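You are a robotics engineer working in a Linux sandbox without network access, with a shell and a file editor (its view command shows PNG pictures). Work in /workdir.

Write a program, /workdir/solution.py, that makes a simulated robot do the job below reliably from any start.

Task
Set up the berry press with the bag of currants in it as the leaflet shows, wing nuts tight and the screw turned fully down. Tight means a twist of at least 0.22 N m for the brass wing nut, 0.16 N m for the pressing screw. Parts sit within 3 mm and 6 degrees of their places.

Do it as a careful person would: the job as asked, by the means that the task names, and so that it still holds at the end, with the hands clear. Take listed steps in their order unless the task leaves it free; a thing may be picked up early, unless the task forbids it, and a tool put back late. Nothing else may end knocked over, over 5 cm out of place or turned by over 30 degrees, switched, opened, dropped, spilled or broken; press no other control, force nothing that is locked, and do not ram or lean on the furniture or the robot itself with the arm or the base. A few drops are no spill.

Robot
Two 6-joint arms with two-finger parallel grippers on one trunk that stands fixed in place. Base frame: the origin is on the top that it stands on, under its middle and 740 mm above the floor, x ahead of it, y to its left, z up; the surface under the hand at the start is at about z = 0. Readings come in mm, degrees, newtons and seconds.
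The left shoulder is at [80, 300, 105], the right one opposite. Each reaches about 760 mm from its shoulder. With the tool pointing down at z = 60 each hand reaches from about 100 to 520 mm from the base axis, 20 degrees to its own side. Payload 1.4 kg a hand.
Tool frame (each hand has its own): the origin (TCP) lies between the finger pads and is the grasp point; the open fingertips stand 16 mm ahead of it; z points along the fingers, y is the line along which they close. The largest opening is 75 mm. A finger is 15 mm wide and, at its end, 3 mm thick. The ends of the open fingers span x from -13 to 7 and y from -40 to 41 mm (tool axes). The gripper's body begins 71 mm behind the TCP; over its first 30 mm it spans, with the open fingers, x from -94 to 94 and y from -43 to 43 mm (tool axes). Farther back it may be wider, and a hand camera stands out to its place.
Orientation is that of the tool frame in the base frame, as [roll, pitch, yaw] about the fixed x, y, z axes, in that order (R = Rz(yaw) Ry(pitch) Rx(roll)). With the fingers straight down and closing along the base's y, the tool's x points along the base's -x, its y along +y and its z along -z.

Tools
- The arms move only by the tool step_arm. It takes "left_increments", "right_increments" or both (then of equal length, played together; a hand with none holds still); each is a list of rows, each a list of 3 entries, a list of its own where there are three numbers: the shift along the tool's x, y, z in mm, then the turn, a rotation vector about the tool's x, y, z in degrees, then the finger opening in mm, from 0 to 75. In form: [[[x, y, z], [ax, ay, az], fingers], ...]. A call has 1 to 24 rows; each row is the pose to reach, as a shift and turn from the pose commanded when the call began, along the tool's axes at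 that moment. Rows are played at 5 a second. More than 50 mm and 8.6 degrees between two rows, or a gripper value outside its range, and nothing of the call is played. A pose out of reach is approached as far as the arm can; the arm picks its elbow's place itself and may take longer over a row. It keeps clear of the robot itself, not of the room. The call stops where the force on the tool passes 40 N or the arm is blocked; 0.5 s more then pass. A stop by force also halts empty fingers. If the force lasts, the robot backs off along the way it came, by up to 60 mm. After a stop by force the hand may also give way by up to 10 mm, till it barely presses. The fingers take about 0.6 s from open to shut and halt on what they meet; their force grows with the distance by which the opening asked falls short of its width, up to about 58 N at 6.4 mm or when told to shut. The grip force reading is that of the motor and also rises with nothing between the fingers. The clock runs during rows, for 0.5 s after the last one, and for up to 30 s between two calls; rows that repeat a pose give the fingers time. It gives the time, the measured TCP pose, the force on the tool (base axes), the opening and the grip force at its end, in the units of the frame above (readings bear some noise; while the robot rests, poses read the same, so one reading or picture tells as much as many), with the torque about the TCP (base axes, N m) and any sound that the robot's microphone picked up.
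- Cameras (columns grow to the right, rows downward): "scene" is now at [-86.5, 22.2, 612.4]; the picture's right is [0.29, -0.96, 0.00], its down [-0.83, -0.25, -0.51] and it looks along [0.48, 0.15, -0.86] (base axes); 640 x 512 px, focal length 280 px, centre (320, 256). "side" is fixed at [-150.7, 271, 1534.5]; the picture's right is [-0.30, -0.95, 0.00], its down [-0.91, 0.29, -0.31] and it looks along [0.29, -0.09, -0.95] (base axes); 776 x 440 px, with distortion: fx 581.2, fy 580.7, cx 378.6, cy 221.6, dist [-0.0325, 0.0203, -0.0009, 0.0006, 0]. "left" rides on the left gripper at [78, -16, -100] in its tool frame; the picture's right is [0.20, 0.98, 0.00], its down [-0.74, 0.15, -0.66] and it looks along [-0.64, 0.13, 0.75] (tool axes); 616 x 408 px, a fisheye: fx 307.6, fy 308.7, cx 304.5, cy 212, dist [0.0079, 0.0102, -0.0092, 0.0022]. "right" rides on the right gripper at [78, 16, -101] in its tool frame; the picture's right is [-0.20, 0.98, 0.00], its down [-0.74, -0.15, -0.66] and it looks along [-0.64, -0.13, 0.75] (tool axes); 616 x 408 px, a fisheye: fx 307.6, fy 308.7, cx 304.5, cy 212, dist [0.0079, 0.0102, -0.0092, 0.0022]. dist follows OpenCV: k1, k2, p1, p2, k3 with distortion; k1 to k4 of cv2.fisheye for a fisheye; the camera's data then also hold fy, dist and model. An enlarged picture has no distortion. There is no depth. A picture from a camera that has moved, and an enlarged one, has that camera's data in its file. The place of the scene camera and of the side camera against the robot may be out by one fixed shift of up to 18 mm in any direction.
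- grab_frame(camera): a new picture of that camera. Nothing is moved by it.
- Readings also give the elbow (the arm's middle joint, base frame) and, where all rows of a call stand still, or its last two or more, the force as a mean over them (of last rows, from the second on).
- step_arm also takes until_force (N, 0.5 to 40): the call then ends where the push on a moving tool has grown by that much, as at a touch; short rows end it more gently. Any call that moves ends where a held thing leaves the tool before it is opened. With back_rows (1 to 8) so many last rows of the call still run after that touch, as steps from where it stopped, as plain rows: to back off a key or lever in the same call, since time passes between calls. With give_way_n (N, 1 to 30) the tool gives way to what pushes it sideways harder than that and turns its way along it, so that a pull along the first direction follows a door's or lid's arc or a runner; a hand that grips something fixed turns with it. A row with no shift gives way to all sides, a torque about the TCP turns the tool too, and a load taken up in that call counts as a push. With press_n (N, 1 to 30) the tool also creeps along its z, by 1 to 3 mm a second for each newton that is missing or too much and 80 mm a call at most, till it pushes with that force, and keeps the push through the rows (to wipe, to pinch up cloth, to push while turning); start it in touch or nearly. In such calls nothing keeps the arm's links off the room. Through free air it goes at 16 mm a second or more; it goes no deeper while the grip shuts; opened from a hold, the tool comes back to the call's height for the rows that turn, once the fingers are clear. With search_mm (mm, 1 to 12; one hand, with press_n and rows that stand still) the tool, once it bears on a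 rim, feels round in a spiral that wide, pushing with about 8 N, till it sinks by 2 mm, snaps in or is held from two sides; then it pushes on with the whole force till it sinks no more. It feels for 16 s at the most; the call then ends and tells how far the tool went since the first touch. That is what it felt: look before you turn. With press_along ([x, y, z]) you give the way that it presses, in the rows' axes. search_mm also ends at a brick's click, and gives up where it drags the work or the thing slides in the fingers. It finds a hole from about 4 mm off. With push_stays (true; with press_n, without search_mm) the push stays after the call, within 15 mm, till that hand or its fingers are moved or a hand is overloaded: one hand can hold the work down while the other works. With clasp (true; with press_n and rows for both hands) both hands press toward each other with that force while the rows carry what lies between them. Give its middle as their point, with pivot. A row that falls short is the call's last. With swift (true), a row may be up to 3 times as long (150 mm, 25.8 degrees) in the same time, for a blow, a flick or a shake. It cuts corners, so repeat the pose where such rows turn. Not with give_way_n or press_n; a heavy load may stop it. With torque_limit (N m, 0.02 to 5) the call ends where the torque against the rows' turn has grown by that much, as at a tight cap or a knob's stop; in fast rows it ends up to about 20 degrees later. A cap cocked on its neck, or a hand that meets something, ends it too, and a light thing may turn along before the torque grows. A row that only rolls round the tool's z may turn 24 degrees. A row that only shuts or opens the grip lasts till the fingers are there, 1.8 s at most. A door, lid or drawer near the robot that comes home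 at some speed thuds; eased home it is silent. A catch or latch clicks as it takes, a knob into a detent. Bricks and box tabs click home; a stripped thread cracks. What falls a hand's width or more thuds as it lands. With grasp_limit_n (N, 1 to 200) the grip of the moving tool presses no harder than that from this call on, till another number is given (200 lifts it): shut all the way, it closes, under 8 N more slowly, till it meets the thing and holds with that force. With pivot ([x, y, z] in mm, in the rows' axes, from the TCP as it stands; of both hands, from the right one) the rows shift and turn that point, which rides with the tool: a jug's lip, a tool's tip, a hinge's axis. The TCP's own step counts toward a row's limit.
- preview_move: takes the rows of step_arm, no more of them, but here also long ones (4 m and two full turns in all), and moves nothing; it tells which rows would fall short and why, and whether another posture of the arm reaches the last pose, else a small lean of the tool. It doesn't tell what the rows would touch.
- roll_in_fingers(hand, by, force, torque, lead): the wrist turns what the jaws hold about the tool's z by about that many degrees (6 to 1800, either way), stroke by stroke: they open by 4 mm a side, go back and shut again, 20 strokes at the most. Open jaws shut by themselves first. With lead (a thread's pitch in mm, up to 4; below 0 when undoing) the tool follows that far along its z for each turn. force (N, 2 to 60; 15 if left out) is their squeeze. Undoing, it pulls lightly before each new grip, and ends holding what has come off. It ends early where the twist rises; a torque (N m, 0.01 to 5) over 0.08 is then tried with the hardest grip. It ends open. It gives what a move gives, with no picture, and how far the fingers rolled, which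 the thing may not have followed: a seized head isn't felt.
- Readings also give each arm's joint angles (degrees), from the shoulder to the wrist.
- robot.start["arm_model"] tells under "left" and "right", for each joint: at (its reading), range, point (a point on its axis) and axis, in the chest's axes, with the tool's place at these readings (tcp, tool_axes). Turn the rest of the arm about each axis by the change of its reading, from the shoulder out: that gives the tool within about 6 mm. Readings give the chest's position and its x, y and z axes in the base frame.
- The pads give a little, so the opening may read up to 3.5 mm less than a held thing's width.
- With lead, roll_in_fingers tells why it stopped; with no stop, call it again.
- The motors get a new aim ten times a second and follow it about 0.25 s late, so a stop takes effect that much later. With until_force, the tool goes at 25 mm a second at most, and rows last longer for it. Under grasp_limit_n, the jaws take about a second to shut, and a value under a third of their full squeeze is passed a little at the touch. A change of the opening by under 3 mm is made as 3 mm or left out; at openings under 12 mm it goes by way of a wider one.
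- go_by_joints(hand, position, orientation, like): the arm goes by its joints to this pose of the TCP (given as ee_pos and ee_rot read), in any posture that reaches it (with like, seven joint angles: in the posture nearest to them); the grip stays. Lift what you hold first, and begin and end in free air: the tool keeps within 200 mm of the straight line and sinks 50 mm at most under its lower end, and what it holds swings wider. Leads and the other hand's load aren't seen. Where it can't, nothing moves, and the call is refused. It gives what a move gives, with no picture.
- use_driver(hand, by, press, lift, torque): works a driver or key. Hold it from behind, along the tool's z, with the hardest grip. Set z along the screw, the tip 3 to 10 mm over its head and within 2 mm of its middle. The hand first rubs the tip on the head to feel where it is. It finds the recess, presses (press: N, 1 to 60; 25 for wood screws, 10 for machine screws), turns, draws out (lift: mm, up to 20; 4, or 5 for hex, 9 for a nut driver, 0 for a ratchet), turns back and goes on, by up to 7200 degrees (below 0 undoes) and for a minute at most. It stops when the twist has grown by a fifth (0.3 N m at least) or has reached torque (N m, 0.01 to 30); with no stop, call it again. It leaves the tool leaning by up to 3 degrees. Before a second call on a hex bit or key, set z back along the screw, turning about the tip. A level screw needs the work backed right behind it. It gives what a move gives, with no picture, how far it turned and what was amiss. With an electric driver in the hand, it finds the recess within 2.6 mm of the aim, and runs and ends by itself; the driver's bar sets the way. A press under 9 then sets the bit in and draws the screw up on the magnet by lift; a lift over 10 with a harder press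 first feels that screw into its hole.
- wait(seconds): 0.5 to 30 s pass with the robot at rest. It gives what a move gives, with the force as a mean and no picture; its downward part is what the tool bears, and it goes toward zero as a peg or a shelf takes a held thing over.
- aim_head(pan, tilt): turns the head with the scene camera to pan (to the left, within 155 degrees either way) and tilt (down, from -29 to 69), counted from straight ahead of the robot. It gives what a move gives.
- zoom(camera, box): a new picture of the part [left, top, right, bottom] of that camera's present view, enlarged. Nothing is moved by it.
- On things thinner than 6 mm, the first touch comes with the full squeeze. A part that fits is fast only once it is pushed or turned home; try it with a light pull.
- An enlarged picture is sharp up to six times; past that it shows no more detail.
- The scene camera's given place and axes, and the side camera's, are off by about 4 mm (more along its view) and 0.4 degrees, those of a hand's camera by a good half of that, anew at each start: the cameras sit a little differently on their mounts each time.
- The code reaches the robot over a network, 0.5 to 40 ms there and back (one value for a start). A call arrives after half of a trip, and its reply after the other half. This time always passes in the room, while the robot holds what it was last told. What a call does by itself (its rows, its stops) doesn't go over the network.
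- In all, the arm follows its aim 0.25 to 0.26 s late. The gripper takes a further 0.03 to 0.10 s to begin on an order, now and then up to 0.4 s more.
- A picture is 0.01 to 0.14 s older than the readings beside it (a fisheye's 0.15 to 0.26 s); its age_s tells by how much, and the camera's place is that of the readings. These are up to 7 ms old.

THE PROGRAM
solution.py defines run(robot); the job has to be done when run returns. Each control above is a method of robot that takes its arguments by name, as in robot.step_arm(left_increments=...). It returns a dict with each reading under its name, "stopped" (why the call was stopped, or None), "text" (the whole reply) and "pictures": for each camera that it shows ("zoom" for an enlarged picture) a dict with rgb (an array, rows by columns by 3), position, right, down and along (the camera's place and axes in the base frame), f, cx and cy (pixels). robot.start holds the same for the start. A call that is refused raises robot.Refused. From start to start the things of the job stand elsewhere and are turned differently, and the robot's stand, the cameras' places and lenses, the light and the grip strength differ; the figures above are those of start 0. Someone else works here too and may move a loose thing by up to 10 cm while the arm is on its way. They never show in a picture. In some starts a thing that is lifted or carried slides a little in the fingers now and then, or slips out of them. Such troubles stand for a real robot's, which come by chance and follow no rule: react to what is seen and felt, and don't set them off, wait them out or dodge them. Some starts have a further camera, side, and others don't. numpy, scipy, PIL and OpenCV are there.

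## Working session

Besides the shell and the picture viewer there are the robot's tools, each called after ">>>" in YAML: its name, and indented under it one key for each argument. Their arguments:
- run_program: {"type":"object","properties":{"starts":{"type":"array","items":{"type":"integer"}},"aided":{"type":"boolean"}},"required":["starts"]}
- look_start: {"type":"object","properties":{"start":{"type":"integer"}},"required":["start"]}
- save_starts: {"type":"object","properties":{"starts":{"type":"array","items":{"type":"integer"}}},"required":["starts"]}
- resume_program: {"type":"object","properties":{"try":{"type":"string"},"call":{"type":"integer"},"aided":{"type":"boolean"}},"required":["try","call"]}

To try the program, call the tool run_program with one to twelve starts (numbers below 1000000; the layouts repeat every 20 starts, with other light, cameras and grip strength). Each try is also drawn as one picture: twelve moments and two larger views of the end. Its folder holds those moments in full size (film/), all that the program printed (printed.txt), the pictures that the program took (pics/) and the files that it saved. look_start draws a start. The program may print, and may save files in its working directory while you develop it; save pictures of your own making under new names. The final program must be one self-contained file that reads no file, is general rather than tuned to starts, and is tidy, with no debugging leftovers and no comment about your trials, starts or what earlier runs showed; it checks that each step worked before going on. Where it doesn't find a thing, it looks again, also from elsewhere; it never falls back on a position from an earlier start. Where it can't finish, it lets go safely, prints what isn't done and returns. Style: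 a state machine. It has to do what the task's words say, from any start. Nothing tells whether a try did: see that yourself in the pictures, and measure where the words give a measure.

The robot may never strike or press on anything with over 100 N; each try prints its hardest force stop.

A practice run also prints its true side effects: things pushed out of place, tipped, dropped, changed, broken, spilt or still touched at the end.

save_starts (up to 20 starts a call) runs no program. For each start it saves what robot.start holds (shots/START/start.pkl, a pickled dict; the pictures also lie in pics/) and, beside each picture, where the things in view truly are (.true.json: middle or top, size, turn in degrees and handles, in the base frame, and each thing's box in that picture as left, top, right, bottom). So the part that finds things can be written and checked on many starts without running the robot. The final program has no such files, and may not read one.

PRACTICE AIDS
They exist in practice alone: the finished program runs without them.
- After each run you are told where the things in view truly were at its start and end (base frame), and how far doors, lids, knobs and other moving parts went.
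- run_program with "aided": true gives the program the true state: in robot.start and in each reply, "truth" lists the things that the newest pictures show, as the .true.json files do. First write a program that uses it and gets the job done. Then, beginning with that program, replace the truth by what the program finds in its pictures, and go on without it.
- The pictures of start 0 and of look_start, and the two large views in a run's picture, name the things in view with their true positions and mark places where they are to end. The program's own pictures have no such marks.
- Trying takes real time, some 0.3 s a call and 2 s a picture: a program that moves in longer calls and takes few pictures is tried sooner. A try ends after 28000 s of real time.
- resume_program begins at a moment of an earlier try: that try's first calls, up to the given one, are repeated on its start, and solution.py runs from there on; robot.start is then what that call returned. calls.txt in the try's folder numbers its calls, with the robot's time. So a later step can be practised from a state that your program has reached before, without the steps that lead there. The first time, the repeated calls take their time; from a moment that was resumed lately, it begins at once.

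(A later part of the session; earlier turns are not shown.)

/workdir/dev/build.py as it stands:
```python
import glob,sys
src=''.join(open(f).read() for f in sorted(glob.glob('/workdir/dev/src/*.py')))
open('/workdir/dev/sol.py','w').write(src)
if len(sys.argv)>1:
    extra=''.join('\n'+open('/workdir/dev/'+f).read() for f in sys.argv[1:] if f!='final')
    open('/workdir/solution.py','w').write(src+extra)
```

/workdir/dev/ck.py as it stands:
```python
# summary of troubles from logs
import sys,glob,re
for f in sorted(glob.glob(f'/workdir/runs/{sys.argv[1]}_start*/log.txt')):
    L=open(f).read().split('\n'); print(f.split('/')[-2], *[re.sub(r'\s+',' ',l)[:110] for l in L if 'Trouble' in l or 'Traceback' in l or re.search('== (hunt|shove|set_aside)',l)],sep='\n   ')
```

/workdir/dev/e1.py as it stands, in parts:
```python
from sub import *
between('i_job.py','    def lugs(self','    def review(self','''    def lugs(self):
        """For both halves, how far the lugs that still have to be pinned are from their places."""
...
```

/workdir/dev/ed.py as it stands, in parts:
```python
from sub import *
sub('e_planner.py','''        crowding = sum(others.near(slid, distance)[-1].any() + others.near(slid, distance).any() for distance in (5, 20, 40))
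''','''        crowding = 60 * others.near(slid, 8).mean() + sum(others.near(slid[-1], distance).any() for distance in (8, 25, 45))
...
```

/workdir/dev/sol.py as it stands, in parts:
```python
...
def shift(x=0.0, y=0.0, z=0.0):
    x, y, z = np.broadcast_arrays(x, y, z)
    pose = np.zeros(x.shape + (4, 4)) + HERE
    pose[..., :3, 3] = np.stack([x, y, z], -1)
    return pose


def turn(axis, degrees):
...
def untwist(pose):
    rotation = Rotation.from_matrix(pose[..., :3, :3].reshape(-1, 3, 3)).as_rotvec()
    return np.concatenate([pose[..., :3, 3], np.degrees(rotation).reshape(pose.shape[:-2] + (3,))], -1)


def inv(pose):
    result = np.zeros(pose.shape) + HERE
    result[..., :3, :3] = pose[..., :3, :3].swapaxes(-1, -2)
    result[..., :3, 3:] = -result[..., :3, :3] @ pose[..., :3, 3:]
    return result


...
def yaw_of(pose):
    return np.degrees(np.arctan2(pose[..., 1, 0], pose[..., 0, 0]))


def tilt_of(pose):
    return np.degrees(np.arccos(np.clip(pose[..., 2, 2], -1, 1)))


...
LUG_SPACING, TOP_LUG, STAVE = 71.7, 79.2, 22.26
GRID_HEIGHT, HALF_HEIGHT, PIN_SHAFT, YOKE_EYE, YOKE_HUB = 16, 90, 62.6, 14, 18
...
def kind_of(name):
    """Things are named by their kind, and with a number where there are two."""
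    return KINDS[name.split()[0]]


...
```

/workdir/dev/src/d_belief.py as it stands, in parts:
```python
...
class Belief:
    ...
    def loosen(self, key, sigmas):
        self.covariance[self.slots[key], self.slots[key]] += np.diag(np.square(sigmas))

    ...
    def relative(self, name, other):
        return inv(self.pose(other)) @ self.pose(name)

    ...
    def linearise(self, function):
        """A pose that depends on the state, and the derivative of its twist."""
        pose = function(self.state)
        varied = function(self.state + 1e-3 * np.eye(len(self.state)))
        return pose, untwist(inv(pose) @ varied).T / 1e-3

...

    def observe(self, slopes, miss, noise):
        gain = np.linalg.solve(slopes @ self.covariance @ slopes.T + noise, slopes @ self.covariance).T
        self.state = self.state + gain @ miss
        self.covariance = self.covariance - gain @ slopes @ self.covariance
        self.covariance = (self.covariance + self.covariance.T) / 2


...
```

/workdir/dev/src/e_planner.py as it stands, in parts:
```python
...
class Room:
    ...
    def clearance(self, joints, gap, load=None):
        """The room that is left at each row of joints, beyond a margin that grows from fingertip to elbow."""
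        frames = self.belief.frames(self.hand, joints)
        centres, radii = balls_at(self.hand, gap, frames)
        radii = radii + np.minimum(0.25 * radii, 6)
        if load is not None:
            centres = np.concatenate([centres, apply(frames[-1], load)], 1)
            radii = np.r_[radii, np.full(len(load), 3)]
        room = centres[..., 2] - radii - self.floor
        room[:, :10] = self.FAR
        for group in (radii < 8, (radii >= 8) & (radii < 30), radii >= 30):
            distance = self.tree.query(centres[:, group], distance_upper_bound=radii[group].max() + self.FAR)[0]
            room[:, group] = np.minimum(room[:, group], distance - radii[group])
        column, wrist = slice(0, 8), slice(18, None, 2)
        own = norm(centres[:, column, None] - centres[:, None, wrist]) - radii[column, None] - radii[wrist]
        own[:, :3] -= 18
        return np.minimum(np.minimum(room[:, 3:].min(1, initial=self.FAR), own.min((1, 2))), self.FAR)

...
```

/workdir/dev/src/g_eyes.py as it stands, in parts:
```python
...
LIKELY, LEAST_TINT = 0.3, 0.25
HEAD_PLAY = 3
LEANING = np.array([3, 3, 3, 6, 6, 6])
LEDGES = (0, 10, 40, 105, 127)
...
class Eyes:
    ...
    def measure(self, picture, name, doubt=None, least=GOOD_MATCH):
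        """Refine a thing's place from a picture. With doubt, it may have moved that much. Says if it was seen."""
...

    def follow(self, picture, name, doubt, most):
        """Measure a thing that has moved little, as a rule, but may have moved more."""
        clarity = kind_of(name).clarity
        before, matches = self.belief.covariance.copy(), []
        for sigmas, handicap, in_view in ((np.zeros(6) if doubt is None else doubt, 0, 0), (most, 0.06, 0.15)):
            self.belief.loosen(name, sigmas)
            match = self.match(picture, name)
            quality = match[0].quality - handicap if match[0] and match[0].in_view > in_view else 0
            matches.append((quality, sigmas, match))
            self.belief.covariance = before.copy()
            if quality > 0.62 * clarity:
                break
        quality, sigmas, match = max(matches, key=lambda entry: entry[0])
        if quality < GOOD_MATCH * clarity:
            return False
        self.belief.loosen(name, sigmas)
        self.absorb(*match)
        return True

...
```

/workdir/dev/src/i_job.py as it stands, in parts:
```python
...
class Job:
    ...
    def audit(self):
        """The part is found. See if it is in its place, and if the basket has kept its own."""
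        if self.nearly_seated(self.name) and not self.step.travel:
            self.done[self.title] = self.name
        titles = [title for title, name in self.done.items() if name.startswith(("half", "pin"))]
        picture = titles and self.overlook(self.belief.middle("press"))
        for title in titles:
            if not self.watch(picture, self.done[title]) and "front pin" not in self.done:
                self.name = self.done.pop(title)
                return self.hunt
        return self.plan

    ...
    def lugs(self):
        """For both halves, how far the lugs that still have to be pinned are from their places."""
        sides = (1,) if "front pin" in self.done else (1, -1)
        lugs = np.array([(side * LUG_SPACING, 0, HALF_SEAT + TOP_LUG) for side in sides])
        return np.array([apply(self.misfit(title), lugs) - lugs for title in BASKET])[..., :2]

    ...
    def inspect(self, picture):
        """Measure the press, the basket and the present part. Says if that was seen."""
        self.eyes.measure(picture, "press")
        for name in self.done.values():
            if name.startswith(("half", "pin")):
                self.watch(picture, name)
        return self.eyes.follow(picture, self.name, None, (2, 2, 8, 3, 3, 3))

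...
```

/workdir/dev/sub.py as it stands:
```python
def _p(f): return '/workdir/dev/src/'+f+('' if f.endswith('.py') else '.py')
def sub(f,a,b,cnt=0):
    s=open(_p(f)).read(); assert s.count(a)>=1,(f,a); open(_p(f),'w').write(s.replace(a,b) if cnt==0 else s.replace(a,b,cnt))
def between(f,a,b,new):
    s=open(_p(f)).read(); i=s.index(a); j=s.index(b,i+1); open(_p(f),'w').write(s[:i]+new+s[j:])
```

```bash
cd /workdir/dev && export OMP_NUM_THREADS=1 && python3 - <<'E'
from sub import *
sub('e_planner.py','own[:, :3] -= 18','own[:, :3] -= 14',1)
sub('d_belief.py','''    def observe(self, slopes, miss, noise):
''','''    def tie(self, name, other, point, play):
        """Take it that a thing stands upright over a point of another, but for so much play in shift and tilt."""
        middle, rows = shift(*kind_of(name).shape.centre), [0, 1, 3, 4]
        pose, slopes = self.linearise(lambda state: inv(self.pose(other, state)) @ self.pose(name, state) @ middle)
        miss = untwist(inv(pose) @ shift(*point, pose[2, 3]) @ turn(Z, yaw_of(pose)))
        self.observe(slopes[rows], miss[rows], np.diag(np.square(play)))

    def observe(self, slopes, miss, noise):
''',1)
sub('g_eyes.py','''    def follow(self, picture, name, doubt, most):
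        """Measure a thing that has moved little, as a rule, but may have moved more."""
''','''    def lugs_round(self, name):
        """For a pin that is down in the basket's lugs, each half and the point of its lugs."""
        poses = {half: self.belief.relative(name, half) for half in self.belief.places if half.startswith("half")}
        return {half: (0, np.copysign(LUG_SPACING, pose[1, 3])) for half, pose in poses.items()
                if name.startswith("pin") and tilt_of(pose) < 15
                and (abs(abs(pose[:3, 3]) - (0, LUG_SPACING, TOP_LUG - PIN_SHAFT)) < (8, 8, 14)).all()}

    def follow(self, picture, name, doubt, most):
        """Measure a thing that has moved little, as a rule, but may have moved more.

        Of a pin in its lugs little more than the head is in view, so the lugs help to tell where it stands.
        """
        if lugs := self.lugs_round(name):
            self.belief.loosen(name, np.divide(most, 3))
            for half, point in lugs.items():
                self.belief.tie(name, half, point, LUG_PLAY)
            return self.measure(picture, name)
''',1)
sub('g_eyes.py','HEAD_PLAY = 3\n','HEAD_PLAY, LUG_PLAY = 3, (1.2, 1.2, 1.8, 1.8)\n',1)
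sub('i_job.py','''        for name in self.done.values():
            if name.startswith(("half", "pin")):''','''        for name in sorted(self.done.values()):
            if name.startswith(("half", "pin")):''',1)
sub('i_job.py','''        for title in titles:
            if not self.watch''','''        for title in sorted(titles, key=self.done.get):
            if not self.watch''',1)
E
./cf stop=6 call=263; python3 build.py x_dev.py; ls ../runs/041_start77/st | sed -n '25,60p' | tr '\n' ' '; grep -n "^ *26[0-9]\b" ../runs/041_start77/calls.txt | cut -c1-120; python3 t5.py pin,nut 11 12 13
```

```text
0149_196.90_release.pkl 0151_199.80_check.pkl 0152_199.80_plan.pkl 0154_202.00_grasp.pkl 0160_206.70_fit.pkl 0172_215.20_release.pkl 0174_218.50_check.pkl 0175_218.50_plan.pkl 0177_221.10_grasp.pkl 0185_227.00_fit.pkl 0187_228.20_release.pkl 0189_230.80_check.pkl 0190_230.80_plan.pkl 0192_234.80_grasp.pkl 0203_243.10_carry.pkl 0205_247.20_fit.pkl 0223_267.60_release.pkl 0225_270.50_check.pkl 0229_274.40_plan.pkl 0231_277.50_grasp.pkl 0237_282.00_fit.pkl 0243_285.60_release.pkl 0245_288.70_check.pkl 0246_288.70_plan.pkl 0248_292.50_grasp.pkl 0261_301.60_carry.pkl 0263_306.20_fit.pkl 0313_349.90_release.pkl 0315_352.80_check.pkl 0319_356.80_plan.pkl 0321_360.00_grasp.pkl 0327_364.50_fit.pkl 0348_380.70_recover.pkl 0349_380.70_release.pkl 0352_384.50_check.pkl 0356_387.90_plan.pkl 260:260 301.6 s step_arm
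261:261 301.6 s grab_frame
262:262 306.2 s step_arm
263:263 306.2 s grab_frame
264:264 308.0 s step_arm
265:265 308.0 s grab_frame
266:266 309.9 s step_arm
267:267 309.9 s grab_frame
268:268 311.7 s step_arm
269:269 311.7 s grab_frame
11 pi:r24(1.5) pi:r32(2.6) nu:r32(2.6)/l120 nu:r24(3.2)/r120 5
12 pi:r32(1.8) pi:r40(3.8) nu:l24(1.7)/l120 nu:r32(3.0)/r120 4
13 pi:r24(1.3) pi:r32(4.3) nu:r32(2.4)/l120 nu:r24(2.0)/r120 4
```

>>> resume_program:
  try: "041_start77"
  call: 263

```text
start 77: the program ran to its end; ended at 382 s after 82 calls; force stops 0; side effects: none; picture: runs/042_start77/film.png
truly, at the start (base frame, mm): wooden drain grid middle [453.0, 608.0, 8.0], turned -165.0 degrees; stave basket half middle [257.0, 413.0, 45.0], turned -101.0 degrees; stave basket half middle [177.0, 573.0, 45.0], turned 31.0 degrees; brass-headed pin middle [281.0, -122.0, 47.0], turned -88.0 degrees; brass-headed pin middle [283.0, -178.0, 47.0], turned -88.0 degrees; tied bag of currants middle [513.0, 381.0, 37.0], turned -86.0 degrees; green pressing disc middle [144.0, 83.0, 14.0], turned 2.0 degrees; green yoke middle [478.0, 45.0, 9.0], turned -121.0 degrees; brass wing nut middle [324.0, -18.0, 11.0], turned 102.0 degrees; brass wing nut middle [335.0, -314.0, 11.0], turned -104.0 degrees; pressing screw middle [418.0, -190.0, 10.0], turned 106.0 degrees; pin holder middle [320.0, -149.0, 20.0], turned -88.0 degrees
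truly, at the end (base frame, mm): wooden drain grid middle [350.0, 199.0, 38.0], turned 90.0 degrees; stave basket half middle [350.0, 175.0, 81.0], turned 90.0 degrees; stave basket half middle [350.0, 227.0, 81.0], turned -89.0 degrees; brass-headed pin middle [279.0, 201.0, 94.0], turned -45.0 degrees; brass-headed pin middle [422.0, 201.0, 94.0], turned -28.0 degrees; tied bag of currants middle [350.0, 198.0, 83.0], turned -116.0 degrees; green pressing disc middle [144.0, 83.0, 14.0], turned 2.0 degrees; green yoke middle [478.0, 45.0, 9.0], turned -121.0 degrees; brass wing nut middle [324.0, -18.0, 11.0], turned 102.0 degrees; brass wing nut middle [335.0, -314.0, 11.0], turned -104.0 degrees; pressing screw middle [418.0, -190.0, 10.0], turned 106.0 degrees; berry press leaflet middle [701.0, 204.0, 133.0], turned -90.0 degrees; pin holder middle [320.0, -149.0, 20.0], turned -88.0 degrees
done 6 {} {'right half': 1, 'left half': 2} sim 382 wall 113 calls 345 rss 164
```

```bash
cd /workdir/dev && W=170 ./lg 042_start77 290 330 "tint|see . press|search|grid" | uniq | sed 's/inn [-0-9. ]*|/|/' | head -70; tail -1 ../runs/042_start77/log.txt
```

```text
[290 334] >l 2r 0.5 1.3 1.4 | -0.5 0.1 -0.3 g0 @ 416.9 200.0 143.6 F 1.1 0.2 1.9 M -0.08 0.05 -0.06 gap 13.4 59.3 
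[291 334] see l half 2 OK q0.49 v0.52 | press 0.5 0.2 36.1 -0.6 -0.8 88.3
[291 334] see l half 1 OK q0.60 v0.39 | press 0.6 -0.8 35.6 0.0 -0.4 -91.3
[291 334] see l pin 1 OK q0.68 v0.16 | press 72.0 -1.7 57.4 -0.4 -0.3 -0.2
[292 335] >l 2r 0.3 0.5 0.5 | -0.4 0.2 0.1 g0 @ 416.8 200.4 142.2 F 2.2 -1.4 -0.2 M -0.01 0.04 -0.08 gap 13.4 59.8 
[293 335] see l half 2 OK q0.50 v0.53 | press 0.7 0.3 36.1 -0.6 -0.8 88.4
[293 335] see l half 1 OK q0.60 v0.40 | press 0.5 -0.8 35.6 0.0 -0.4 -91.2
[293 335] see l pin 1 OK q0.72 v0.24 | press 72.9 -4.4 55.9 -2.1 -0.7 -0.2
[294 337] >l 2r -0.2 0.9 -0.8 | -1.8 0.6 0.9 g0 @ 417.2 200.3 143.7 F -3.4 1.3 -3.0 M -0.10 -0.09 -0.03 gap 13.4 59.8 
[295 337] see l half 2 OK q0.50 v0.53 | press 0.4 0.6 36.1 -0.6 -0.8 88.4
[295 337] see l half 1 OK q0.60 v0.38 | press 0.6 -0.2 35.6 0.0 -0.4 -90.5
[295 337] see l pin 1 OK q0.72 v0.27 | press 71.9 -2.3 57.6 -0.6 -0.2 -0.1
[296 338] >l 2r 0.0 0.8 0.8 | -0.4 0.1 0.1 g0 @ 417.6 201.1 143.5 F -1.7 0.1 1.3 M -0.11 -0.03 -0.03 gap 13.4 60.1 
[297 338] see l half 2 OK q0.50 v0.51 | press 0.3 0.8 36.0 -0.6 -0.8 88.4
[297 338] see l half 1 OK q0.59 v0.39 | press 0.6 0.1 35.6 0.0 -0.4 -90.2
[297 338] see l pin 1 OK q0.73 v0.27 | press 71.8 -2.0 57.8 -0.6 -0.3 -0.0
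[298 339] >l 2r -0.1 0.8 0.8 | -0.3 0.2 0.2 g0 @ 418.2 201.0 143.2 F -3.8 1.6 -0.8 M -0.16 -0.04 -0.06 gap 13.4 59.3 
[299 339] see l half 2 OK q0.50 v0.52 | press 1.1 1.9 35.9 -0.6 -0.9 88.6
[299 339] see l half 1 OK q0.59 v0.41 | press 0.8 -0.1 35.6 0.0 -0.4 -90.1
[299 339] see l pin 1 OK q0.69 v0.26 | press 72.2 -2.0 57.2 -0.4 -0.3 0.0
[300 341] >l 2r 0.0 0.9 0.2 | -0.3 0.3 0.1 g0 @ 418.7 201.8 143.1 F -2.2 0.5 -1.3 M -0.17 -0.06 -0.03 gap 13.4 59.8 
[301 341] see l half 2 OK q0.50 v0.53 | press 1.2 2.3 35.9 -0.6 -0.9 88.9
[301 341] see l half 1 OK q0.59 v0.41 | press 1.1 0.0 35.6 0.0 -0.4 -90.0
[301 341] see l pin 1 OK q0.59 v0.27 | press 72.2 -1.7 57.0 -0.4 -0.1 0.1
[301 341] == release | back pin pin 1 wall 62
[302 342] >l 1r 0.0 0.0 0.0 g29 @ 419.6 203.7 142.7 F -3.8 2.0 -2.2 M -0.07 -0.02 -0.01 gap 28.4 0.0 
[303 344] >l 5r -11.0 2.7 -37.7 | -0.7 0.0 0.2 g29 @ 410.1 204.8 178.8 F 0.3 0.4 -2.2 M 0.02 0.00 -0.03 gap 28.4 0.0 
[303 344] == check | back pin pin 1 wall 64
[304 344] see l half 1 OK q0.61 v0.26 | press 0.9 0.1 35.6 0.0 -0.4 -90.1
[304 344] see l half 2 OK q0.61 v0.37 | press 1.4 2.0 35.8 -0.6 -0.9 89.1
[304 344] see l pin 2 NO | press -71.1 0.9 53.2 -0.5 -0.2 -15.2
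[304 344] see l pin 1 OK q0.68 v0.51 | press 72.6 0.9 53.1 -0.2 -0.2 0.3
[305 347] >l 10r 82.9 10.9 -93.6 | -2.5 3.3 65.4 g29 @ 290.9 207.3 220.3 F 1.9 -0.9 2.7 M -0.04 -0.03 0.01 gap 28.4 0.1 
[306 348] >l 1r 0.0 0.0 0.0 g75 @ 291.0 208.6 220.5 F -0.4 0.7 -1.5 M -0.03 -0.02 0.00 gap 74.9 0.0 
[307 348] see l half 1 OK q0.60 v0.72 | press 0.8 0.2 35.6 0.0 -0.4 -90.7
[307 348] see l half 2 OK q0.54 v0.88 | press 1.8 1.3 35.9 -0.6 -0.8 90.6
[307 348] see l pin 2 OK q0.58 v0.73 | press -70.9 0.4 53.1 -0.5 -0.3 -15.1
[307 348] see l pin 1 OK q0.82 v0.53 | press 73.1 1.8 53.4 0.2 -0.5 0.3
[307 348] == plan | bag pin 1 wall 70
[307 348] == approach | bag bag left lean 24 w17 cost 1.0 final True wall 70
[308 352] >l 13r 72.0 178.7 214.3 | 4.6 5.4 -79.1 g37 @ 499.9 380.0 118.1 F 0.0 -0.2 1.3 M 0.05 0.05 0.00 gap 36.9 0.0 
[309 352] see l bag OK q0.55 v0.90 | at 512.5 379.5 0.0
[309 352] == grasp | bag bag wall 74
[310 354] >l 5r 6.7 -3.7 25.2 | 0.6 0.3 -0.5 g37 @ 504.7 376.8 91.7 F 0.0 0.4 2.2 M 0.01 0.05 -0.04 gap 36.9 0.1 
[311 354] see l bag OK q0.44 v0.95 | at 512.5 379.7 0.0
[312 356] >l 5r 3.7 0.5 18.0 | -0.1 -0.1 -0.2 g37 @ 507.1 377.6 74.5 F -0.7 -0.7 1.3 M 0.03 0.06 -0.06 gap 36.9 0.0 
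[313 356] see l bag OK q0.45 v0.91 | at 512.6 379.9 0.0
[314 357] >l 2r 0.1 0.7 0.9 | -0.0 0.5 -0.1 g37 @ 508.0 378.4 72.1 F -4.4 -0.7 -1.4 M 0.01 -0.01 -0.04 gap 36.9 0.0 
[315 357] see l bag OK q0.43 v0.91 | at 512.6 380.2 0.0
[316 358] >l 2r -0.2 1.0 -0.8 | -0.1 0.2 -0.1 g37 @ 507.9 378.9 72.2 F -3.2 -0.6 -1.0 M 0.00 0.00 0.00 gap 36.9 0.1 
[317 358] see l bag OK q0.44 v0.90 | at 512.7 380.5 0.0
[318 359] >l 2r -0.4 1.0 -0.8 | -0.1 0.3 -0.0 g37 @ 508.2 379.8 74.4 F -4.9 -0.8 -1.0 M 0.05 -0.05 -0.05 gap 36.9 0.2 
[319 359] see l bag OK q0.42 v0.90 | at 512.7 380.7 0.0
[320 361] >l 3r 0.0 0.0 0.0 g0 grasp_limit_n=20 @ 507.8 379.9 72.9 F 0.6 -1.1 0.3 M 0.10 0.00 -0.01 gap 17.3 18.1 
[321 363] >l 4r -9.3 0.1 -23.2 g0 @ 504.3 379.0 94.0 F -0.5 0.6 -5.0 M -0.01 -0.02 0.00 gap 17.3 17.8 
[322 363] see l bag OK q0.44 v0.81 | at 509.7 380.2 20.8
[322 363] == carry | bag bag wall 86
[323 367] >l 15r 143.5 -124.3 -188.0 | 11.1 0.9 28.2 g0 @ 344.1 206.6 218.0 F 3.8 -0.8 0.3 M 0.02 -0.01 0.00 gap 17.3 17.8 
[324 367] see l bag OK q0.46 v0.80 | press -3.3 5.3 144.3 0.7 1.2 -16.9
[324 367] == fit | bag bag wall 91
[325 368] >l 4r 2.2 -3.4 12.9 | -0.3 -1.3 -1.9 g0 @ 344.8 201.8 204.1 F 2.7 0.4 -1.6 M 0.05 0.06 -0.07 gap 17.3 18.6 
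[326 368] see l bag OK q0.46 v0.81 | press -2.0 -0.3 130.6 -0.0 0.5 -14.8
[327 371] >l 11r 15.7 0.4 42.5 | 0.0 -0.5 0.1 g0 until_force=14 @ 346.0 200.2 157.8 F 3.2 -0.3 -0.6 M 0.01 0.09 0.00 gap 17.3 18.0 
[328 371] see l bag OK q0.63 v0.56 | press -0.8 -1.7 84.2 -0.0 0.7 -12.7
[329 373] >l 8r 11.8 0.3 29.7 | 0.7 -0.4 1.9 g0 until_force=14 @ 346.1 199.3 126.7 F 2.3 -1.4 -1.1 M 0.03 0.07 0.01 gap 17.3 17.4 
[330 373] see l bag OK q0.67 v0.27 | press 0.2 -2.3 53.0 0.2 0.3 -16.4
[345 382] FINAL {'grid': '1.0 -0.0 28.9 0.5 -0.6 179.3', 'right half': '1.1 0.1 35.6 0.0 -0.4 -90.7', 'front pin': '-70.6 0.3 53.1 -0.5 -0.3 -15.1', 'left half': '1.9 1.5 35.9 -0.5 -0.8 90.9', 'back pin': '73.0 1.1 53.5 -0.0 -0.5 0.3', 'bag': '0.6 -1.8 44.6 0.3 0.2 -14.9'}
```

```bash
cd /workdir/dev && ./cf && python3 build.py x_dev.py && cp -r src src_bak10
```

```text
(no output)
```

>>> run_program:
  starts: [82,83,84,85,86,87]

```text
start 82: the program ran to its end; ended at 1085 s after 757 calls; force stops 0; side effects: none; picture: runs/043_start82/film.png
truly, at the start (base frame, mm): wooden drain grid middle [334.0, 645.0, 8.0], turned 158.0 degrees; stave basket half middle [243.0, 478.0, 45.0], turned 40.0 degrees; stave basket half middle [166.0, 630.0, 45.0], turned 80.0 degrees; brass-headed pin middle [240.0, -79.0, 47.0], turned -97.0 degrees; brass-headed pin middle [233.0, -134.0, 47.0], turned -97.0 degrees; tied bag of currants middle [518.0, 316.0, 37.0], turned -81.0 degrees; green pressing disc middle [288.0, 42.0, 14.0], turned -19.0 degrees; green yoke middle [418.0, -200.0, 9.0], turned -99.0 degrees; brass wing nut middle [558.0, 195.0, 11.0], turned 147.0 degrees; brass wing nut middle [554.0, -49.0, 11.0], turned -153.0 degrees; pressing screw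 middle [238.0, -254.0, 10.0], turned 8.0 degrees; pin holder middle [275.0, -111.0, 20.0], turned -97.0 degrees; berry press leaflet middle [716.0, 249.0, 133.0], turned -90.0 degrees
truly, at the end (base frame, mm): wooden drain grid middle [350.0, 251.0, 38.0], turned 90.0 degrees; stave basket half middle [350.0, 277.0, 81.0], turned -90.0 degrees; stave basket half middle [350.0, 225.0, 81.0], turned 90.0 degrees; brass-headed pin middle [278.0, 251.0, 94.0], turned -43.0 degrees; brass-headed pin middle [422.0, 251.0, 94.0], turned -29.0 degrees; tied bag of currants middle [350.0, 250.0, 83.0], turned -68.0 degrees; green pressing disc middle [350.0, 250.0, 112.0], turned 10.0 degrees; green yoke middle [350.0, 249.0, 153.0], turned -90.0 degrees; brass wing nut middle [350.0, 350.0, 169.0], turned 159.0 degrees; brass wing nut middle [350.0, 150.0, 169.0], turned -130.0 degrees; pressing screw middle [350.0, 249.0, 170.0], turned 130.0 degrees
The press is set up.
done 11 {} {'right half': 1} sim 1085 wall 1205 calls 757 rss 481

start 83: the program ran to its end; ended at 1167 s after 817 calls; force stops 0; side effects: none; picture: runs/043_start83/film.png
truly, at the start (base frame, mm): wooden drain grid middle [427.0, 254.0, 8.0], turned -73.0 degrees; stave basket half middle [264.0, 232.0, 45.0], turned 56.0 degrees; stave basket half middle [321.0, 458.0, 45.0], turned -28.0 degrees; brass-headed pin middle [192.0, -333.0, 47.0], turned -81.0 degrees; brass-headed pin middle [201.0, -388.0, 47.0], turned -81.0 degrees; tied bag of currants middle [499.0, 80.0, 37.0], turned 71.0 degrees; green pressing disc middle [219.0, -129.0, 14.0], turned -80.0 degrees; green yoke middle [434.0, -194.0, 9.0], turned -106.0 degrees; brass wing nut middle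 [530.0, -205.0, 11.0], turned -25.0 degrees; brass wing nut middle [207.0, 119.0, 11.0], turned -75.0 degrees; pressing screw middle [308.0, -379.0, 10.0], turned 11.0 degrees; pin holder middle [234.0, -354.0, 20.0], turned -81.0 degrees; berry press leaflet middle [694.0, 48.0, 133.0], turned -86.0 degrees; must basin middle [690.0, 530.0, 43.0], turned -90.0 degrees
truly, at the end (base frame, mm): wooden drain grid middle [350.0, 50.0, 38.0], turned -90.0 degrees; stave basket half middle [351.0, 24.0, 81.0], turned 90.0 degrees; stave basket half middle [351.0, 76.0, 81.0], turned -90.0 degrees; brass-headed pin middle [423.0, 51.0, 94.0], turned -70.0 degrees; brass-headed pin middle [279.0, 50.0, 94.0], turned 30.0 degrees; tied bag of currants middle [350.0, 49.0, 83.0], turned 63.0 degrees; green pressing disc middle [351.0, 49.0, 112.0], turned -50.0 degrees; green yoke middle [350.0, 50.0, 153.0], turned -90.0 degrees; brass wing nut middle [350.0, -50.0, 169.0], turned 34.0 degrees; brass wing nut middle [350.0, 150.0, 169.0], turned -35.0 degrees; pressing screw middle [350.0, 50.0, 170.0], turned 116.0 degrees
The press is set up.
done 11 {} {'left half': 1, 'yoke': 1} sim 1167 wall 1257 calls 817 rss 480

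start 84: the program ran to its end; ended at 1092 s after 790 calls; force stops 0; side effects: none; picture: runs/043_start84/film.png
truly, at the start (base frame, mm): wooden drain grid middle [487.0, 546.0, 8.0], turned 178.0 degrees; stave basket half middle [221.0, 305.0, 45.0], turned 9.0 degrees; stave basket half middle [365.0, 442.0, 45.0], turned 2.0 degrees; brass-headed pin middle [371.0, -158.0, 47.0], turned -111.0 degrees; brass-headed pin middle [351.0, -210.0, 47.0], turned -111.0 degrees; tied bag of currants middle [511.0, 346.0, 37.0], turned 52.0 degrees; green pressing disc middle [130.0, 93.0, 14.0], turned -10.0 degrees; green yoke middle [537.0, -138.0, 9.0], turned 97.0 degrees; brass wing nut middle [474.0, 124.0, 11.0], turned 55.0 degrees; brass wing nut middle [504.0, 198.0, 11.0], turned -128.0 degrees; pressing screw middle [275.0, -49.0, 10.0], turned -175.0 degrees; pin holder middle [396.0, -197.0, 20.0], turned -111.0 degrees; berry press leaflet middle [699.0, 200.0, 133.0], turned -90.0 degrees
truly, at the end (base frame, mm): wooden drain grid middle [350.0, 201.0, 38.0], turned 90.0 degrees; stave basket half middle [349.0, 174.0, 81.0], turned 89.0 degrees; stave basket half middle [350.0, 226.0, 81.0], turned -90.0 degrees; brass-headed pin middle [278.0, 201.0, 94.0], turned -75.0 degrees; brass-headed pin middle [422.0, 199.0, 94.0], turned -45.0 degrees; tied bag of currants middle [349.0, 200.0, 83.0], turned 48.0 degrees; green pressing disc middle [350.0, 200.0, 112.0], turned 51.0 degrees; green yoke middle [350.0, 199.0, 153.0], turned 90.0 degrees; brass wing nut middle [350.0, 100.0, 169.0], turned -39.0 degrees; brass wing nut middle [350.0, 300.0, 169.0], turned 174.0 degrees; pressing screw middle [350.0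, 199.0, 170.0], turned 127.0 degrees
The press is set up.
done 11 {} {'right half': 1, 'left half': 1, 'bag': 1} sim 1092 wall 1234 calls 790 rss 448

start 85: the program ran to its end; ended at 1193 s after 865 calls; force stops 0; side effects: none; picture: runs/043_start85/film.png
truly, at the start (base frame, mm): wooden drain grid middle [469.0, 412.0, 8.0], turned -70.0 degrees; stave basket half middle [261.0, 145.0, 45.0], turned -51.0 degrees; stave basket half middle [307.0, 370.0, 45.0], turned -1.0 degrees; brass-headed pin middle [213.0, -395.0, 47.0], turned -94.0 degrees; brass-headed pin middle [209.0, -451.0, 47.0], turned -94.0 degrees; tied bag of currants middle [512.0, 154.0, 37.0], turned -143.0 degrees; green pressing disc middle [134.0, -91.0, 14.0], turned -65.0 degrees; green yoke middle [494.0, -265.0, 9.0], turned 95.0 degrees; brass wing nut middle [486.0, -102.0, 11.0], turned -30.0 degrees; brass wing nut middle [303.0, -555.0, 11.0], turned -66.0 degrees; pressing screw middle [371.0, -282.0, 10.0], turned -28.0 degrees; pin holder middle [249.0, -426.0, 20.0], turned -94.0 degrees; must basin middle [690.0, 430.0, 43.0], turned -90.0 degrees; berry press leaflet middle [707.0, -33.0, 133.0], turned -89.0 degrees
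truly, at the end (base frame, mm): wooden drain grid middle [350.0, -49.0, 38.0], turned -90.0 degrees; stave basket half middle [350.0, -24.0, 81.0], turned -90.0 degrees; stave basket half middle [350.0, -76.0, 81.0], turned 90.0 degrees; brass-headed pin middle [422.0, -50.0, 94.0], turned -15.0 degrees; brass-headed pin middle [278.0, -50.0, 94.0], turned 15.0 degrees; tied bag of currants middle [349.0, -48.0, 83.0], turned -172.0 degrees; green pressing disc middle [350.0, -50.0, 112.0], turned -81.0 degrees; green yoke middle [350.0, -50.0, 153.0], turned 90.0 degrees; brass wing nut middle [350.0, -150.0, 169.0], turned -68.0 degrees; brass wing nut middle [350.0, 50.0, 169.0], turned 66.0 degrees; pressing screw middle [350.0, -50.0, 170.0], turned 72.0 degrees
The press is set up.
done 11 {} {'left half': 2, 'right half': 2, 'front pin': 1} sim 1192 wall 1284 calls 865 rss 486

start 86: the program ran to its end; ended at 1243 s after 900 calls; force stops 0; side effects: none; picture: runs/043_start86/film.png
truly, at the start (base frame, mm): wooden drain grid middle [417.0, 479.0, 8.0], turned -50.0 degrees; stave basket half middle [170.0, 334.0, 45.0], turned -11.0 degrees; stave basket half middle [238.0, 521.0, 45.0], turned -115.0 degrees; brass-headed pin middle [182.0, -124.0, 47.0], turned -102.0 degrees; brass-headed pin middle [170.0, -179.0, 47.0], turned -102.0 degrees; tied bag of currants middle [482.0, 284.0, 37.0], turned 34.0 degrees; green pressing disc middle [133.0, 114.0, 14.0], turned 6.0 degrees; green yoke middle [525.0, 45.0, 9.0], turned -70.0 degrees; brass wing nut middle [343.0, -11.0, 11.0], turned 35.0 degrees; brass wing nut middle [277.0, -42.0, 11.0], turned 43.0 degrees; pressing screw middle [416.0, -229.0, 10.0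], turned 94.0 degrees; pin holder middle [214.0, -160.0, 20.0], turned -102.0 degrees
truly, at the end (base frame, mm): wooden drain grid middle [349.0, 150.0, 38.0], turned -89.0 degrees; stave basket half middle [350.0, 124.0, 81.0], turned 91.0 degrees; stave basket half middle [350.0, 176.0, 81.0], turned -90.0 degrees; brass-headed pin middle [278.0, 150.0, 94.0], turned -56.0 degrees; brass-headed pin middle [422.0, 151.0, 94.0], turned -46.0 degrees; tied bag of currants middle [349.0, 150.0, 83.0], turned 14.0 degrees; green pressing disc middle [350.0, 150.0, 112.0], turned 23.0 degrees; green yoke middle [350.0, 150.0, 153.0], turned -90.0 degrees; brass wing nut middle [350.0, 50.0, 169.0], turned 31.0 degrees; brass wing nut middle [350.0, 250.0, 169.0], turned 68.0 degrees; pressing screw middle [350.0, 150.0, 170.0], turned 117.0 degrees
right nut: the nut does not go into its place
right nut: the nut does not go into its place
The press is set up.
done 11 {'right nut': 2} {'right half': 2, 'front pin': 1, 'yoke': 1} sim 1243 wall 1336 calls 900 rss 502

start 87: the program ran to its end; ended at 1072 s after 772 calls; force stops 0; side effects: none; picture: runs/043_start87/film.png
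truly, at the start (base frame, mm): wooden drain grid middle [501.0, -200.0, 8.0], turned 142.0 degrees; stave basket half middle [180.0, -154.0, 45.0], turned 121.0 degrees; stave basket half middle [262.0, 71.0, 45.0], turned 80.0 degrees; brass-headed pin middle [272.0, -610.0, 47.0], turned -99.0 degrees; tied bag of currants middle [484.0, 195.0, 37.0], turned -147.0 degrees; green pressing disc middle [200.0, -389.0, 14.0], turned 31.0 degrees; green yoke middle [497.0, -670.0, 9.0], turned 135.0 degrees; brass wing nut middle [378.0, -465.0, 11.0], turned -103.0 degrees; brass wing nut middle [550.0, -373.0, 11.0], turned -142.0 degrees; pressing screw middle [96.0, -614.0, 10.0], turned -101.0 degrees; pin holder middle [305.0, -644.0, 20.0], turned -99.0 degrees; must basin middle [690.0, 230.0, 43.0], turned -90.0 degrees
truly, at the end (base frame, mm): wooden drain grid middle [350.0, -250.0, 38.0], turned -91.0 degrees; stave basket half middle [351.0, -276.0, 81.0], turned 90.0 degrees; stave basket half middle [351.0, -224.0, 81.0], turned -90.0 degrees; brass-headed pin middle [279.0, -250.0, 94.0], turned -46.0 degrees; brass-headed pin middle [423.0, -249.0, 94.0], turned -46.0 degrees; tied bag of currants middle [350.0, -250.0, 83.0], turned 105.0 degrees; green pressing disc middle [350.0, -251.0, 112.0], turned 121.0 degrees; green yoke middle [350.0, -249.0, 153.0], turned -90.0 degrees; brass wing nut middle [350.0, -350.0, 169.0], turned -24.0 degrees; brass wing nut middle [350.0, -150.0, 169.0], turned -155.0 degrees; pressing screw middle [350.0, -249.0, 170.0], turned 59.0 degrees
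The press is set up.
done 11 {} {'right half': 1, 'left half': 1} sim 1072 wall 1218 calls 772 rss 481
```

```bash
cd /workdir/dev && python3 ck.py 043; n=$(grep -m1 "Trouble" ../runs/043_start86/log.txt | sed 's/^\[\([0-9]*\).*/\1/'); W=185 ./lg 043_start86 $((n-26)) $((n+42)) "tint|see . press" | uniq
```

```text
043_start82
043_start83
043_start84
043_start85
043_start86
   [603 781] !! Trouble the nut does not go into its place
   [623 804] !! Trouble the nut does not go into its place
043_start87
[577 757] see r nut 1 OK q0.62 v1.03 inn 0.5 -0.9 -0.2 -0.2 0.0 -1.1 | at 340.3 -12.7 0.0
[578 759] >r 5r 5.8 -0.2 17.5 | 0.5 -0.2 0.6 g39 @ 334.4 -12.3 22.9 F -1.3 -0.3 0.1 M -0.02 0.05 0.05 gap 39.1 0.0 
[579 759] see r nut 1 OK q0.57 v1.01 inn 1.7 0.2 -0.2 -0.8 -0.3 0.3 | at 340.6 -12.3 0.0
[580 760] >r 2r -1.2 -0.5 0.3 | 0.1 -0.4 0.2 g39 @ 335.6 -12.6 23.0 F -0.1 0.2 -0.3 M -0.05 0.03 0.01 gap 39.1 0.0 
[581 760] see r nut 1 OK q0.57 v1.03 inn 1.5 -1.5 -0.0 -0.1 -0.2 -0.3 | at 341.0 -12.5 0.0
[582 761] >r 2r -1.0 -1.1 -0.0 | 0.1 -0.2 0.1 g39 @ 336.8 -12.1 24.1 F 0.9 1.5 0.5 M -0.01 0.05 0.00 gap 39.1 0.1 
[583 761] see r nut 1 OK q0.51 v1.01 inn 0.9 0.3 -0.4 -0.3 -0.0 0.1 | at 341.1 -12.4 0.0
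[584 762] >r 3r 0.0 0.0 0.0 g0 grasp_limit_n=60 @ 336.9 -12.6 23.7 F 1.8 2.7 0.3 M -0.06 0.02 -0.02 gap 19.7 57.4 
[585 764] >r 4r -16.1 0.3 -19.1 g0 @ 337.9 -12.2 48.7 F 0.7 0.6 -2.8 M 0.06 -0.01 0.04 gap 19.7 56.8 
[586 764] see r nut 1 OK q0.55 v0.80 inn 0.7 1.0 0.2 -1.2 0.2 -0.2 | at 342.7 -10.5 24.7
[586 764] == carry | right nut nut 1 wall 926
[587 768] >r 18r -137.4 42.0 -103.0 | -7.4 -0.2 -6.6 g0 @ 345.4 41.6 218.9 F -0.3 -0.8 -1.1 M 0.04 -0.05 0.04 gap 19.7 57.3 
[588 768] see r nut 1 OK q0.62 v0.77 inn -2.0 -0.5 0.2 0.2 -0.5 -0.8 | press -2.0 -100.7 195.0 0.6 -0.7 44.9
[588 768] == fit | right nut nut 1 wall 930
[589 770] >r 5r 7.6 -0.7 11.8 | 0.1 0.7 -0.3 g0 @ 346.3 41.8 202.5 F 1.9 3.6 2.5 M -0.03 0.01 0.00 gap 19.7 56.5 
[590 770] see r nut 1 OK q0.63 v0.79 inn -0.8 -0.1 0.7 0.4 -0.0 -0.2 | press -1.7 -101.7 178.3 0.1 0.6 44.7
[591 771] >r 5r -2.5 0.1 0.2 | 0.0 -0.4 -0.5 g0 @ 348.0 44.1 205.2 F -0.2 0.8 1.6 M -0.04 0.06 -0.01 gap 19.7 57.0 
[592 771] see r nut 1 OK q0.63 v0.78 inn 0.5 0.2 -0.1 0.1 -0.4 0.2 | press 1.0 -99.7 181.1 0.1 -0.0 44.6
[593 773] >r 4r 1.2 0.5 0.2 | -0.1 0.1 -0.3 g0 @ 347.7 42.5 202.0 F 2.7 3.5 1.5 M -0.05 -0.01 0.00 gap 19.7 57.2 
[594 773] see r nut 1 OK q0.63 v0.77 inn -1.1 -0.0 -0.0 -0.2 0.3 -0.3 | press 0.2 -101.4 177.5 -0.4 0.2 44.8
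[595 775] >r 5r -1.9 0.9 -1.3 | -0.3 -0.3 0.0 g0 @ 348.1 43.6 206.0 F 0.7 1.9 3.0 M -0.04 0.00 0.03 gap 19.7 56.8 
[596 775] see r nut 1 OK q0.62 v0.77 inn 0.8 -0.0 0.1 -0.4 0.0 -0.1 | press 1.0 -99.9 181.9 -0.1 -0.1 45.1
[597 776] >r 4r 8.1 0.5 8.9 | -0.1 0.0 0.1 g0 until_force=14 @ 347.0 44.5 199.2 F -0.5 -1.2 8.0 M -0.10 0.08 0.03 gap 19.7 57.1 
[598 776] see r nut 1 OK q0.64 v0.77 inn 0.7 0.0 -0.3 0.3 0.9 0.1 | press 1.0 -99.5 175.4 0.1 -0.2 45.2
[599 777] >r 2r 2.3 1.0 1.8 | 0.0 -0.5 -0.1 g0 until_force=14 @ 346.7 45.5 197.7 F -1.5 -4.1 7.2 M -0.02 0.03 0.00 gap 19.7 56.6 
[600 777] see r nut 1 OK q0.58 v0.74 inn 0.1 0.4 0.0 0.2 7.8 0.4 | press 0.6 -99.1 174.1 -2.4 6.3 45.7
[601 778] >r 3r 3.2 0.5 2.2 | 0.2 -7.8 0.2 g0 until_force=14 @ 347.2 45.6 193.8 F -1.2 0.4 6.6 M -0.11 0.05 -0.02 gap 19.6 57.1 
[602 778] see r nut 1 OK q0.68 v0.64 inn -4.3 0.5 2.9 -0.0 6.5 -4.9 | press -1.4 -100.6 173.7 -2.1 4.8 40.3
[603 781] >r 8r -23.0 -1.1 -21.9 | -0.1 7.6 0.4 g0 @ 345.8 43.5 218.3 F -0.1 -0.3 -3.7 M 0.04 -0.01 0.05 gap 19.6 57.1 
[603 781] !! Trouble the nut does not go into its place
[603 781] == recover | right nut nut 1 wall 946
[604 781] see r nut 1 OK q0.72 v0.82 inn 3.0 0.5 -0.4 -1.8 4.6 -0.2 | press -3.8 -102.4 196.7 -7.8 16.3 40.3
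[605 782] >r 4r -9.8 0.6 -11.3 g0 @ 345.9 43.3 234.9 F -2.7 -3.2 -3.6 M 0.01 -0.01 0.00 gap 19.5 56.9 
[605 782] == carry | right nut nut 1 wall 948
[606 784] >r 6r 15.0 -2.4 18.5 | -3.9 -17.1 -2.8 g0 @ 347.2 42.6 210.6 F 0.6 0.5 1.0 M -0.02 0.01 0.00 gap 19.5 56.3 
[607 784] see r nut 1 OK q0.75 v0.82 inn 0.2 0.1 -0.2 -0.4 -0.9 -0.3 | press -1.1 -98.9 192.0 -0.0 -0.6 45.1
[607 784] == fit | right nut nut 1 wall 950
[608 786] >r 5r 10.4 -1.8 6.0 | -0.2 0.6 0.3 g0 @ 348.4 40.9 198.8 F -0.2 0.9 1.0 M -0.08 0.03 -0.01 gap 19.5 56.7 
[609 786] see r nut 1 OK q0.61 v0.82 inn -1.7 0.0 0.6 -0.1 -0.8 0.1 | press 0.0 -101.6 180.8 -0.1 -0.3 45.0
[610 787] >r 4r -0.0 0.9 1.4 | -0.1 0.3 0.2 g0 @ 348.5 41.6 197.9 F 0.6 0.2 2.0 M -0.08 0.02 -0.05 gap 19.5 56.8 
[611 787] see r nut 1 OK q0.63 v0.79 inn -1.9 -0.2 -0.9 -0.2 -0.0 0.0 | press 0.0 -101.2 179.1 0.0 -0.3 44.9
[612 789] >r 5r -1.3 0.7 0.2 | -0.1 0.2 0.0 g0 @ 347.7 43.2 198.3 F -0.3 0.6 1.8 M -0.11 -0.01 0.00 gap 19.5 57.1 
[613 789] see r nut 1 OK q0.61 v0.81 inn 1.0 0.2 0.0 -0.1 2.1 0.2 | press 0.4 -100.3 179.5 -0.5 0.8 45.0
[614 791] >r 4r 8.7 0.3 5.4 | -0.1 -0.8 0.1 g0 until_force=14 @ 349.9 47.0 195.1 F 0.9 0.7 4.2 M -0.01 0.04 0.02 gap 18.5 57.4 
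[615 791] see r nut 1 OK q0.55 v0.56 inn 11.4 1.6 -1.0 -4.4 18.9 -3.1 | press 7.2 -90.5 176.7 -9.8 14.7 41.8
[616 792] >r 5r 13.0 -2.3 -3.6 | -4.2 -18.8 0.2 g0 until_force=14 @ 345.7 38.3 190.1 F -0.3 0.8 3.2 M -0.03 0.00 -0.07 gap 18.5 56.3 
[617 792] see r nut 1 OK q0.58 v0.41 inn 0.1 -0.1 -0.5 0.1 0.8 -1.0 | press 2.7 -95.5 179.0 1.2 -2.8 44.8
[618 793] >r 2r 2.0 -1.5 0.7 | -0.3 0.0 0.2 g0 until_force=14 @ 345.7 38.2 189.9 F 0.1 0.6 3.4 M -0.05 0.02 -0.03 gap 18.5 56.8 
[619 793] see r nut 1 OK q0.63 v0.49 inn -0.3 -0.1 -0.7 -0.6 1.7 0.0 | press 2.6 -95.7 178.4 0.8 -2.2 44.8
[620 795] >r 4r -13.8 1.5 1.6 | 0.1 -3.2 -0.4 g0 @ 346.3 38.5 190.7 F -4.5 -3.7 1.0 M -0.05 0.00 -0.06 gap 18.5 57.3 
[621 801] >r 4r 0.0 0.0 0.0 g0 press_n=6 search_mm=3 press_along=[ 1. -0.1 0.2] @ 343.3 38.4 183.9 F -3.0 -3.1 1.9 M 0.00 -0.03 -0.04 gap 18.3 56.8 STOP 4 (right hand): it sank and bear
[622 801] see r nut 1 OK q0.63 v0.39 inn -1.6 0.1 -1.7 -1.7 3.4 1.0 | press 0.6 -96.4 173.0 1.6 -4.3 45.5
[623 804] >r 12r -27.0 1.4 3.8 | 5.0 26.8 -0.5 g0 @ 347.3 43.4 206.6 F 0.4 0.2 -2.2 M 0.07 -0.01 0.04 gap 18.3 56.8 
[623 804] !! Trouble the nut does not go into its place
[623 804] == recover | right nut nut 1 wall 974
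[624 804] see r nut 1 OK q0.62 v0.63 inn -3.4 -0.1 -1.4 -0.7 1.1 0.2 | press 1.4 -97.6 186.2 -14.6 21.0 41.9
[625 806] >r 4r -12.8 0.7 -7.7 g0 @ 348.0 43.8 221.7 F 0.6 -0.9 -1.4 M 0.06 0.00 0.04 gap 18.3 56.5 
[625 806] == carry | right nut nut 1 wall 976
[626 808] >r 7r 18.9 -2.7 1.9 | -4.7 -24.3 1.3 g0 @ 342.5 34.4 205.6 F -2.1 -1.4 -0.1 M -0.01 0.00 0.05 gap 18.3 56.7 
[627 808] see r nut 1 OK q0.62 v0.63 inn 0.1 0.4 0.1 -0.2 -3.3 0.2 | press -2.6 -100.1 192.1 1.0 -2.7 45.3
[627 808] == fit | right nut nut 1 wall 979
[628 809] >r 5r 10.3 -2.7 2.7 | 0.3 2.8 0.5 g0 @ 345.6 34.4 196.2 F 0.1 0.9 1.6 M -0.01 -0.03 0.00 gap 18.3 57.1 
[629 809] see r nut 1 OK q0.64 v0.69 inn -1.8 -0.4 -0.6 0.6 1.6 -0.2 | press 0.2 -101.3 181.9 -0.3 1.2 44.9
[630 811] >r 5r 1.8 0.7 1.0 | -0.1 -1.1 -0.4 g0 @ 345.5 35.8 193.3 F -0.7 0.3 1.3 M -0.05 0.06 0.03 gap 18.3 57.1 
[631 811] see r nut 1 OK q0.57 v0.56 inn 0.8 -0.3 0.3 0.0 0.4 -0.5 | press 1.2 -100.5 179.4 -0.1 0.4 44.8
[632 813] >r 6r -0.4 1.2 -0.4 | -0.2 -0.3 -0.1 g0 @ 344.2 36.3 193.5 F 0.5 -0.2 0.8 M -0.01 0.06 0.02 gap 18.3 57.1 
[633 813] see r nut 1 OK q0.62 v0.60 inn -2.3 -0.7 -1.5 -3.4 -4.5 -2.4 | press -0.1 -102.8 178.1 -1.0 -5.3 42.6
[634 815] >r 6r -3.5 0.5 2.7 | -2.6 4.1 3.1 g0 @ 345.4 38.3 196.0 F 0.1 0.7 1.4 M -0.05 0.00 -0.02 gap 18.3 57.1 
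[635 815] see r nut 1 OK q0.61 v0.51 inn 5.3 0.2 4.9 1.9 -16.7 0.7 | press 3.3 -94.7 184.5 8.0 -15.2 45.3
[636 817] >r 7r -0.8 -0.0 -3.9 | 2.4 16.5 2.0 g0 @ 343.8 36.3 201.7 F -0.3 -1.8 1.4 M -0.03 0.04 -0.01 gap 18.3 57.6 
[637 817] see r nut 1 OK q0.62 v0.69 inn 0.1 -0.4 0.9 -1.2 -2.1 0.0 | press 0.5 -99.9 185.3 0.9 -3.0 45.0
[638 819] >r 4r 3.0 -0.2 2.1 | 0.1 2.8 0.9 g0 @ 346.4 38.7 200.9 F 0.1 -0.2 2.9 M -0.10 -0.01 -0.02 gap 18.3 57.4 
[639 819] see r nut 1 OK q0.66 v0.80 inn -0.1 -0.6 -3.3 3.1 25.1 -6.5 | press -1.4 -100.8 180.7 -7.6 22.3 40.4
[640 821] >r 9r 6.7 -2.1 1.0 | -4.2 -21.8 -7.7 g0 @ 343.7 34.0 193.7 F -1.1 -0.6 2.7 M -0.03 0.08 -0.05 gap 18.3 56.9 
[641 821] see r nut 1 OK q0.63 v0.60 inn -0.7 0.1 -1.7 -0.3 -0.2 -0.3 | press -3.0 -102.6 179.7 -0.2 0.2 44.5
[642 823] >r 6r -0.9 -1.3 3.3 | -0.4 -0.2 -0.0 g0 @ 346.6 36.3 190.8 F 0.0 0.4 2.2 M -0.05 0.08 -0.03 gap 18.3 57.0 
[643 823] see r nut 1 OK q0.65 v0.49 inn 1.9 -0.3 1.1 1.9 -0.4 -0.9 | press -0.1 -99.9 176.9 0.6 0.6 44.9
[644 825] >r 6r -2.7 0.2 -0.5 | 0.0 -0.1 -0.8 g0 @ 345.4 36.5 192.0 F 0.6 0.4 2.0 M -0.03 0.11 0.00 gap 18.3 57.1 
[645 825] see r nut 1 OK q0.66 v0.49 inn 1.0 -0.6 0.8 2.0 -0.3 -2.2 | press -0.3 -100.2 177.9 0.4 0.7 44.7
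```

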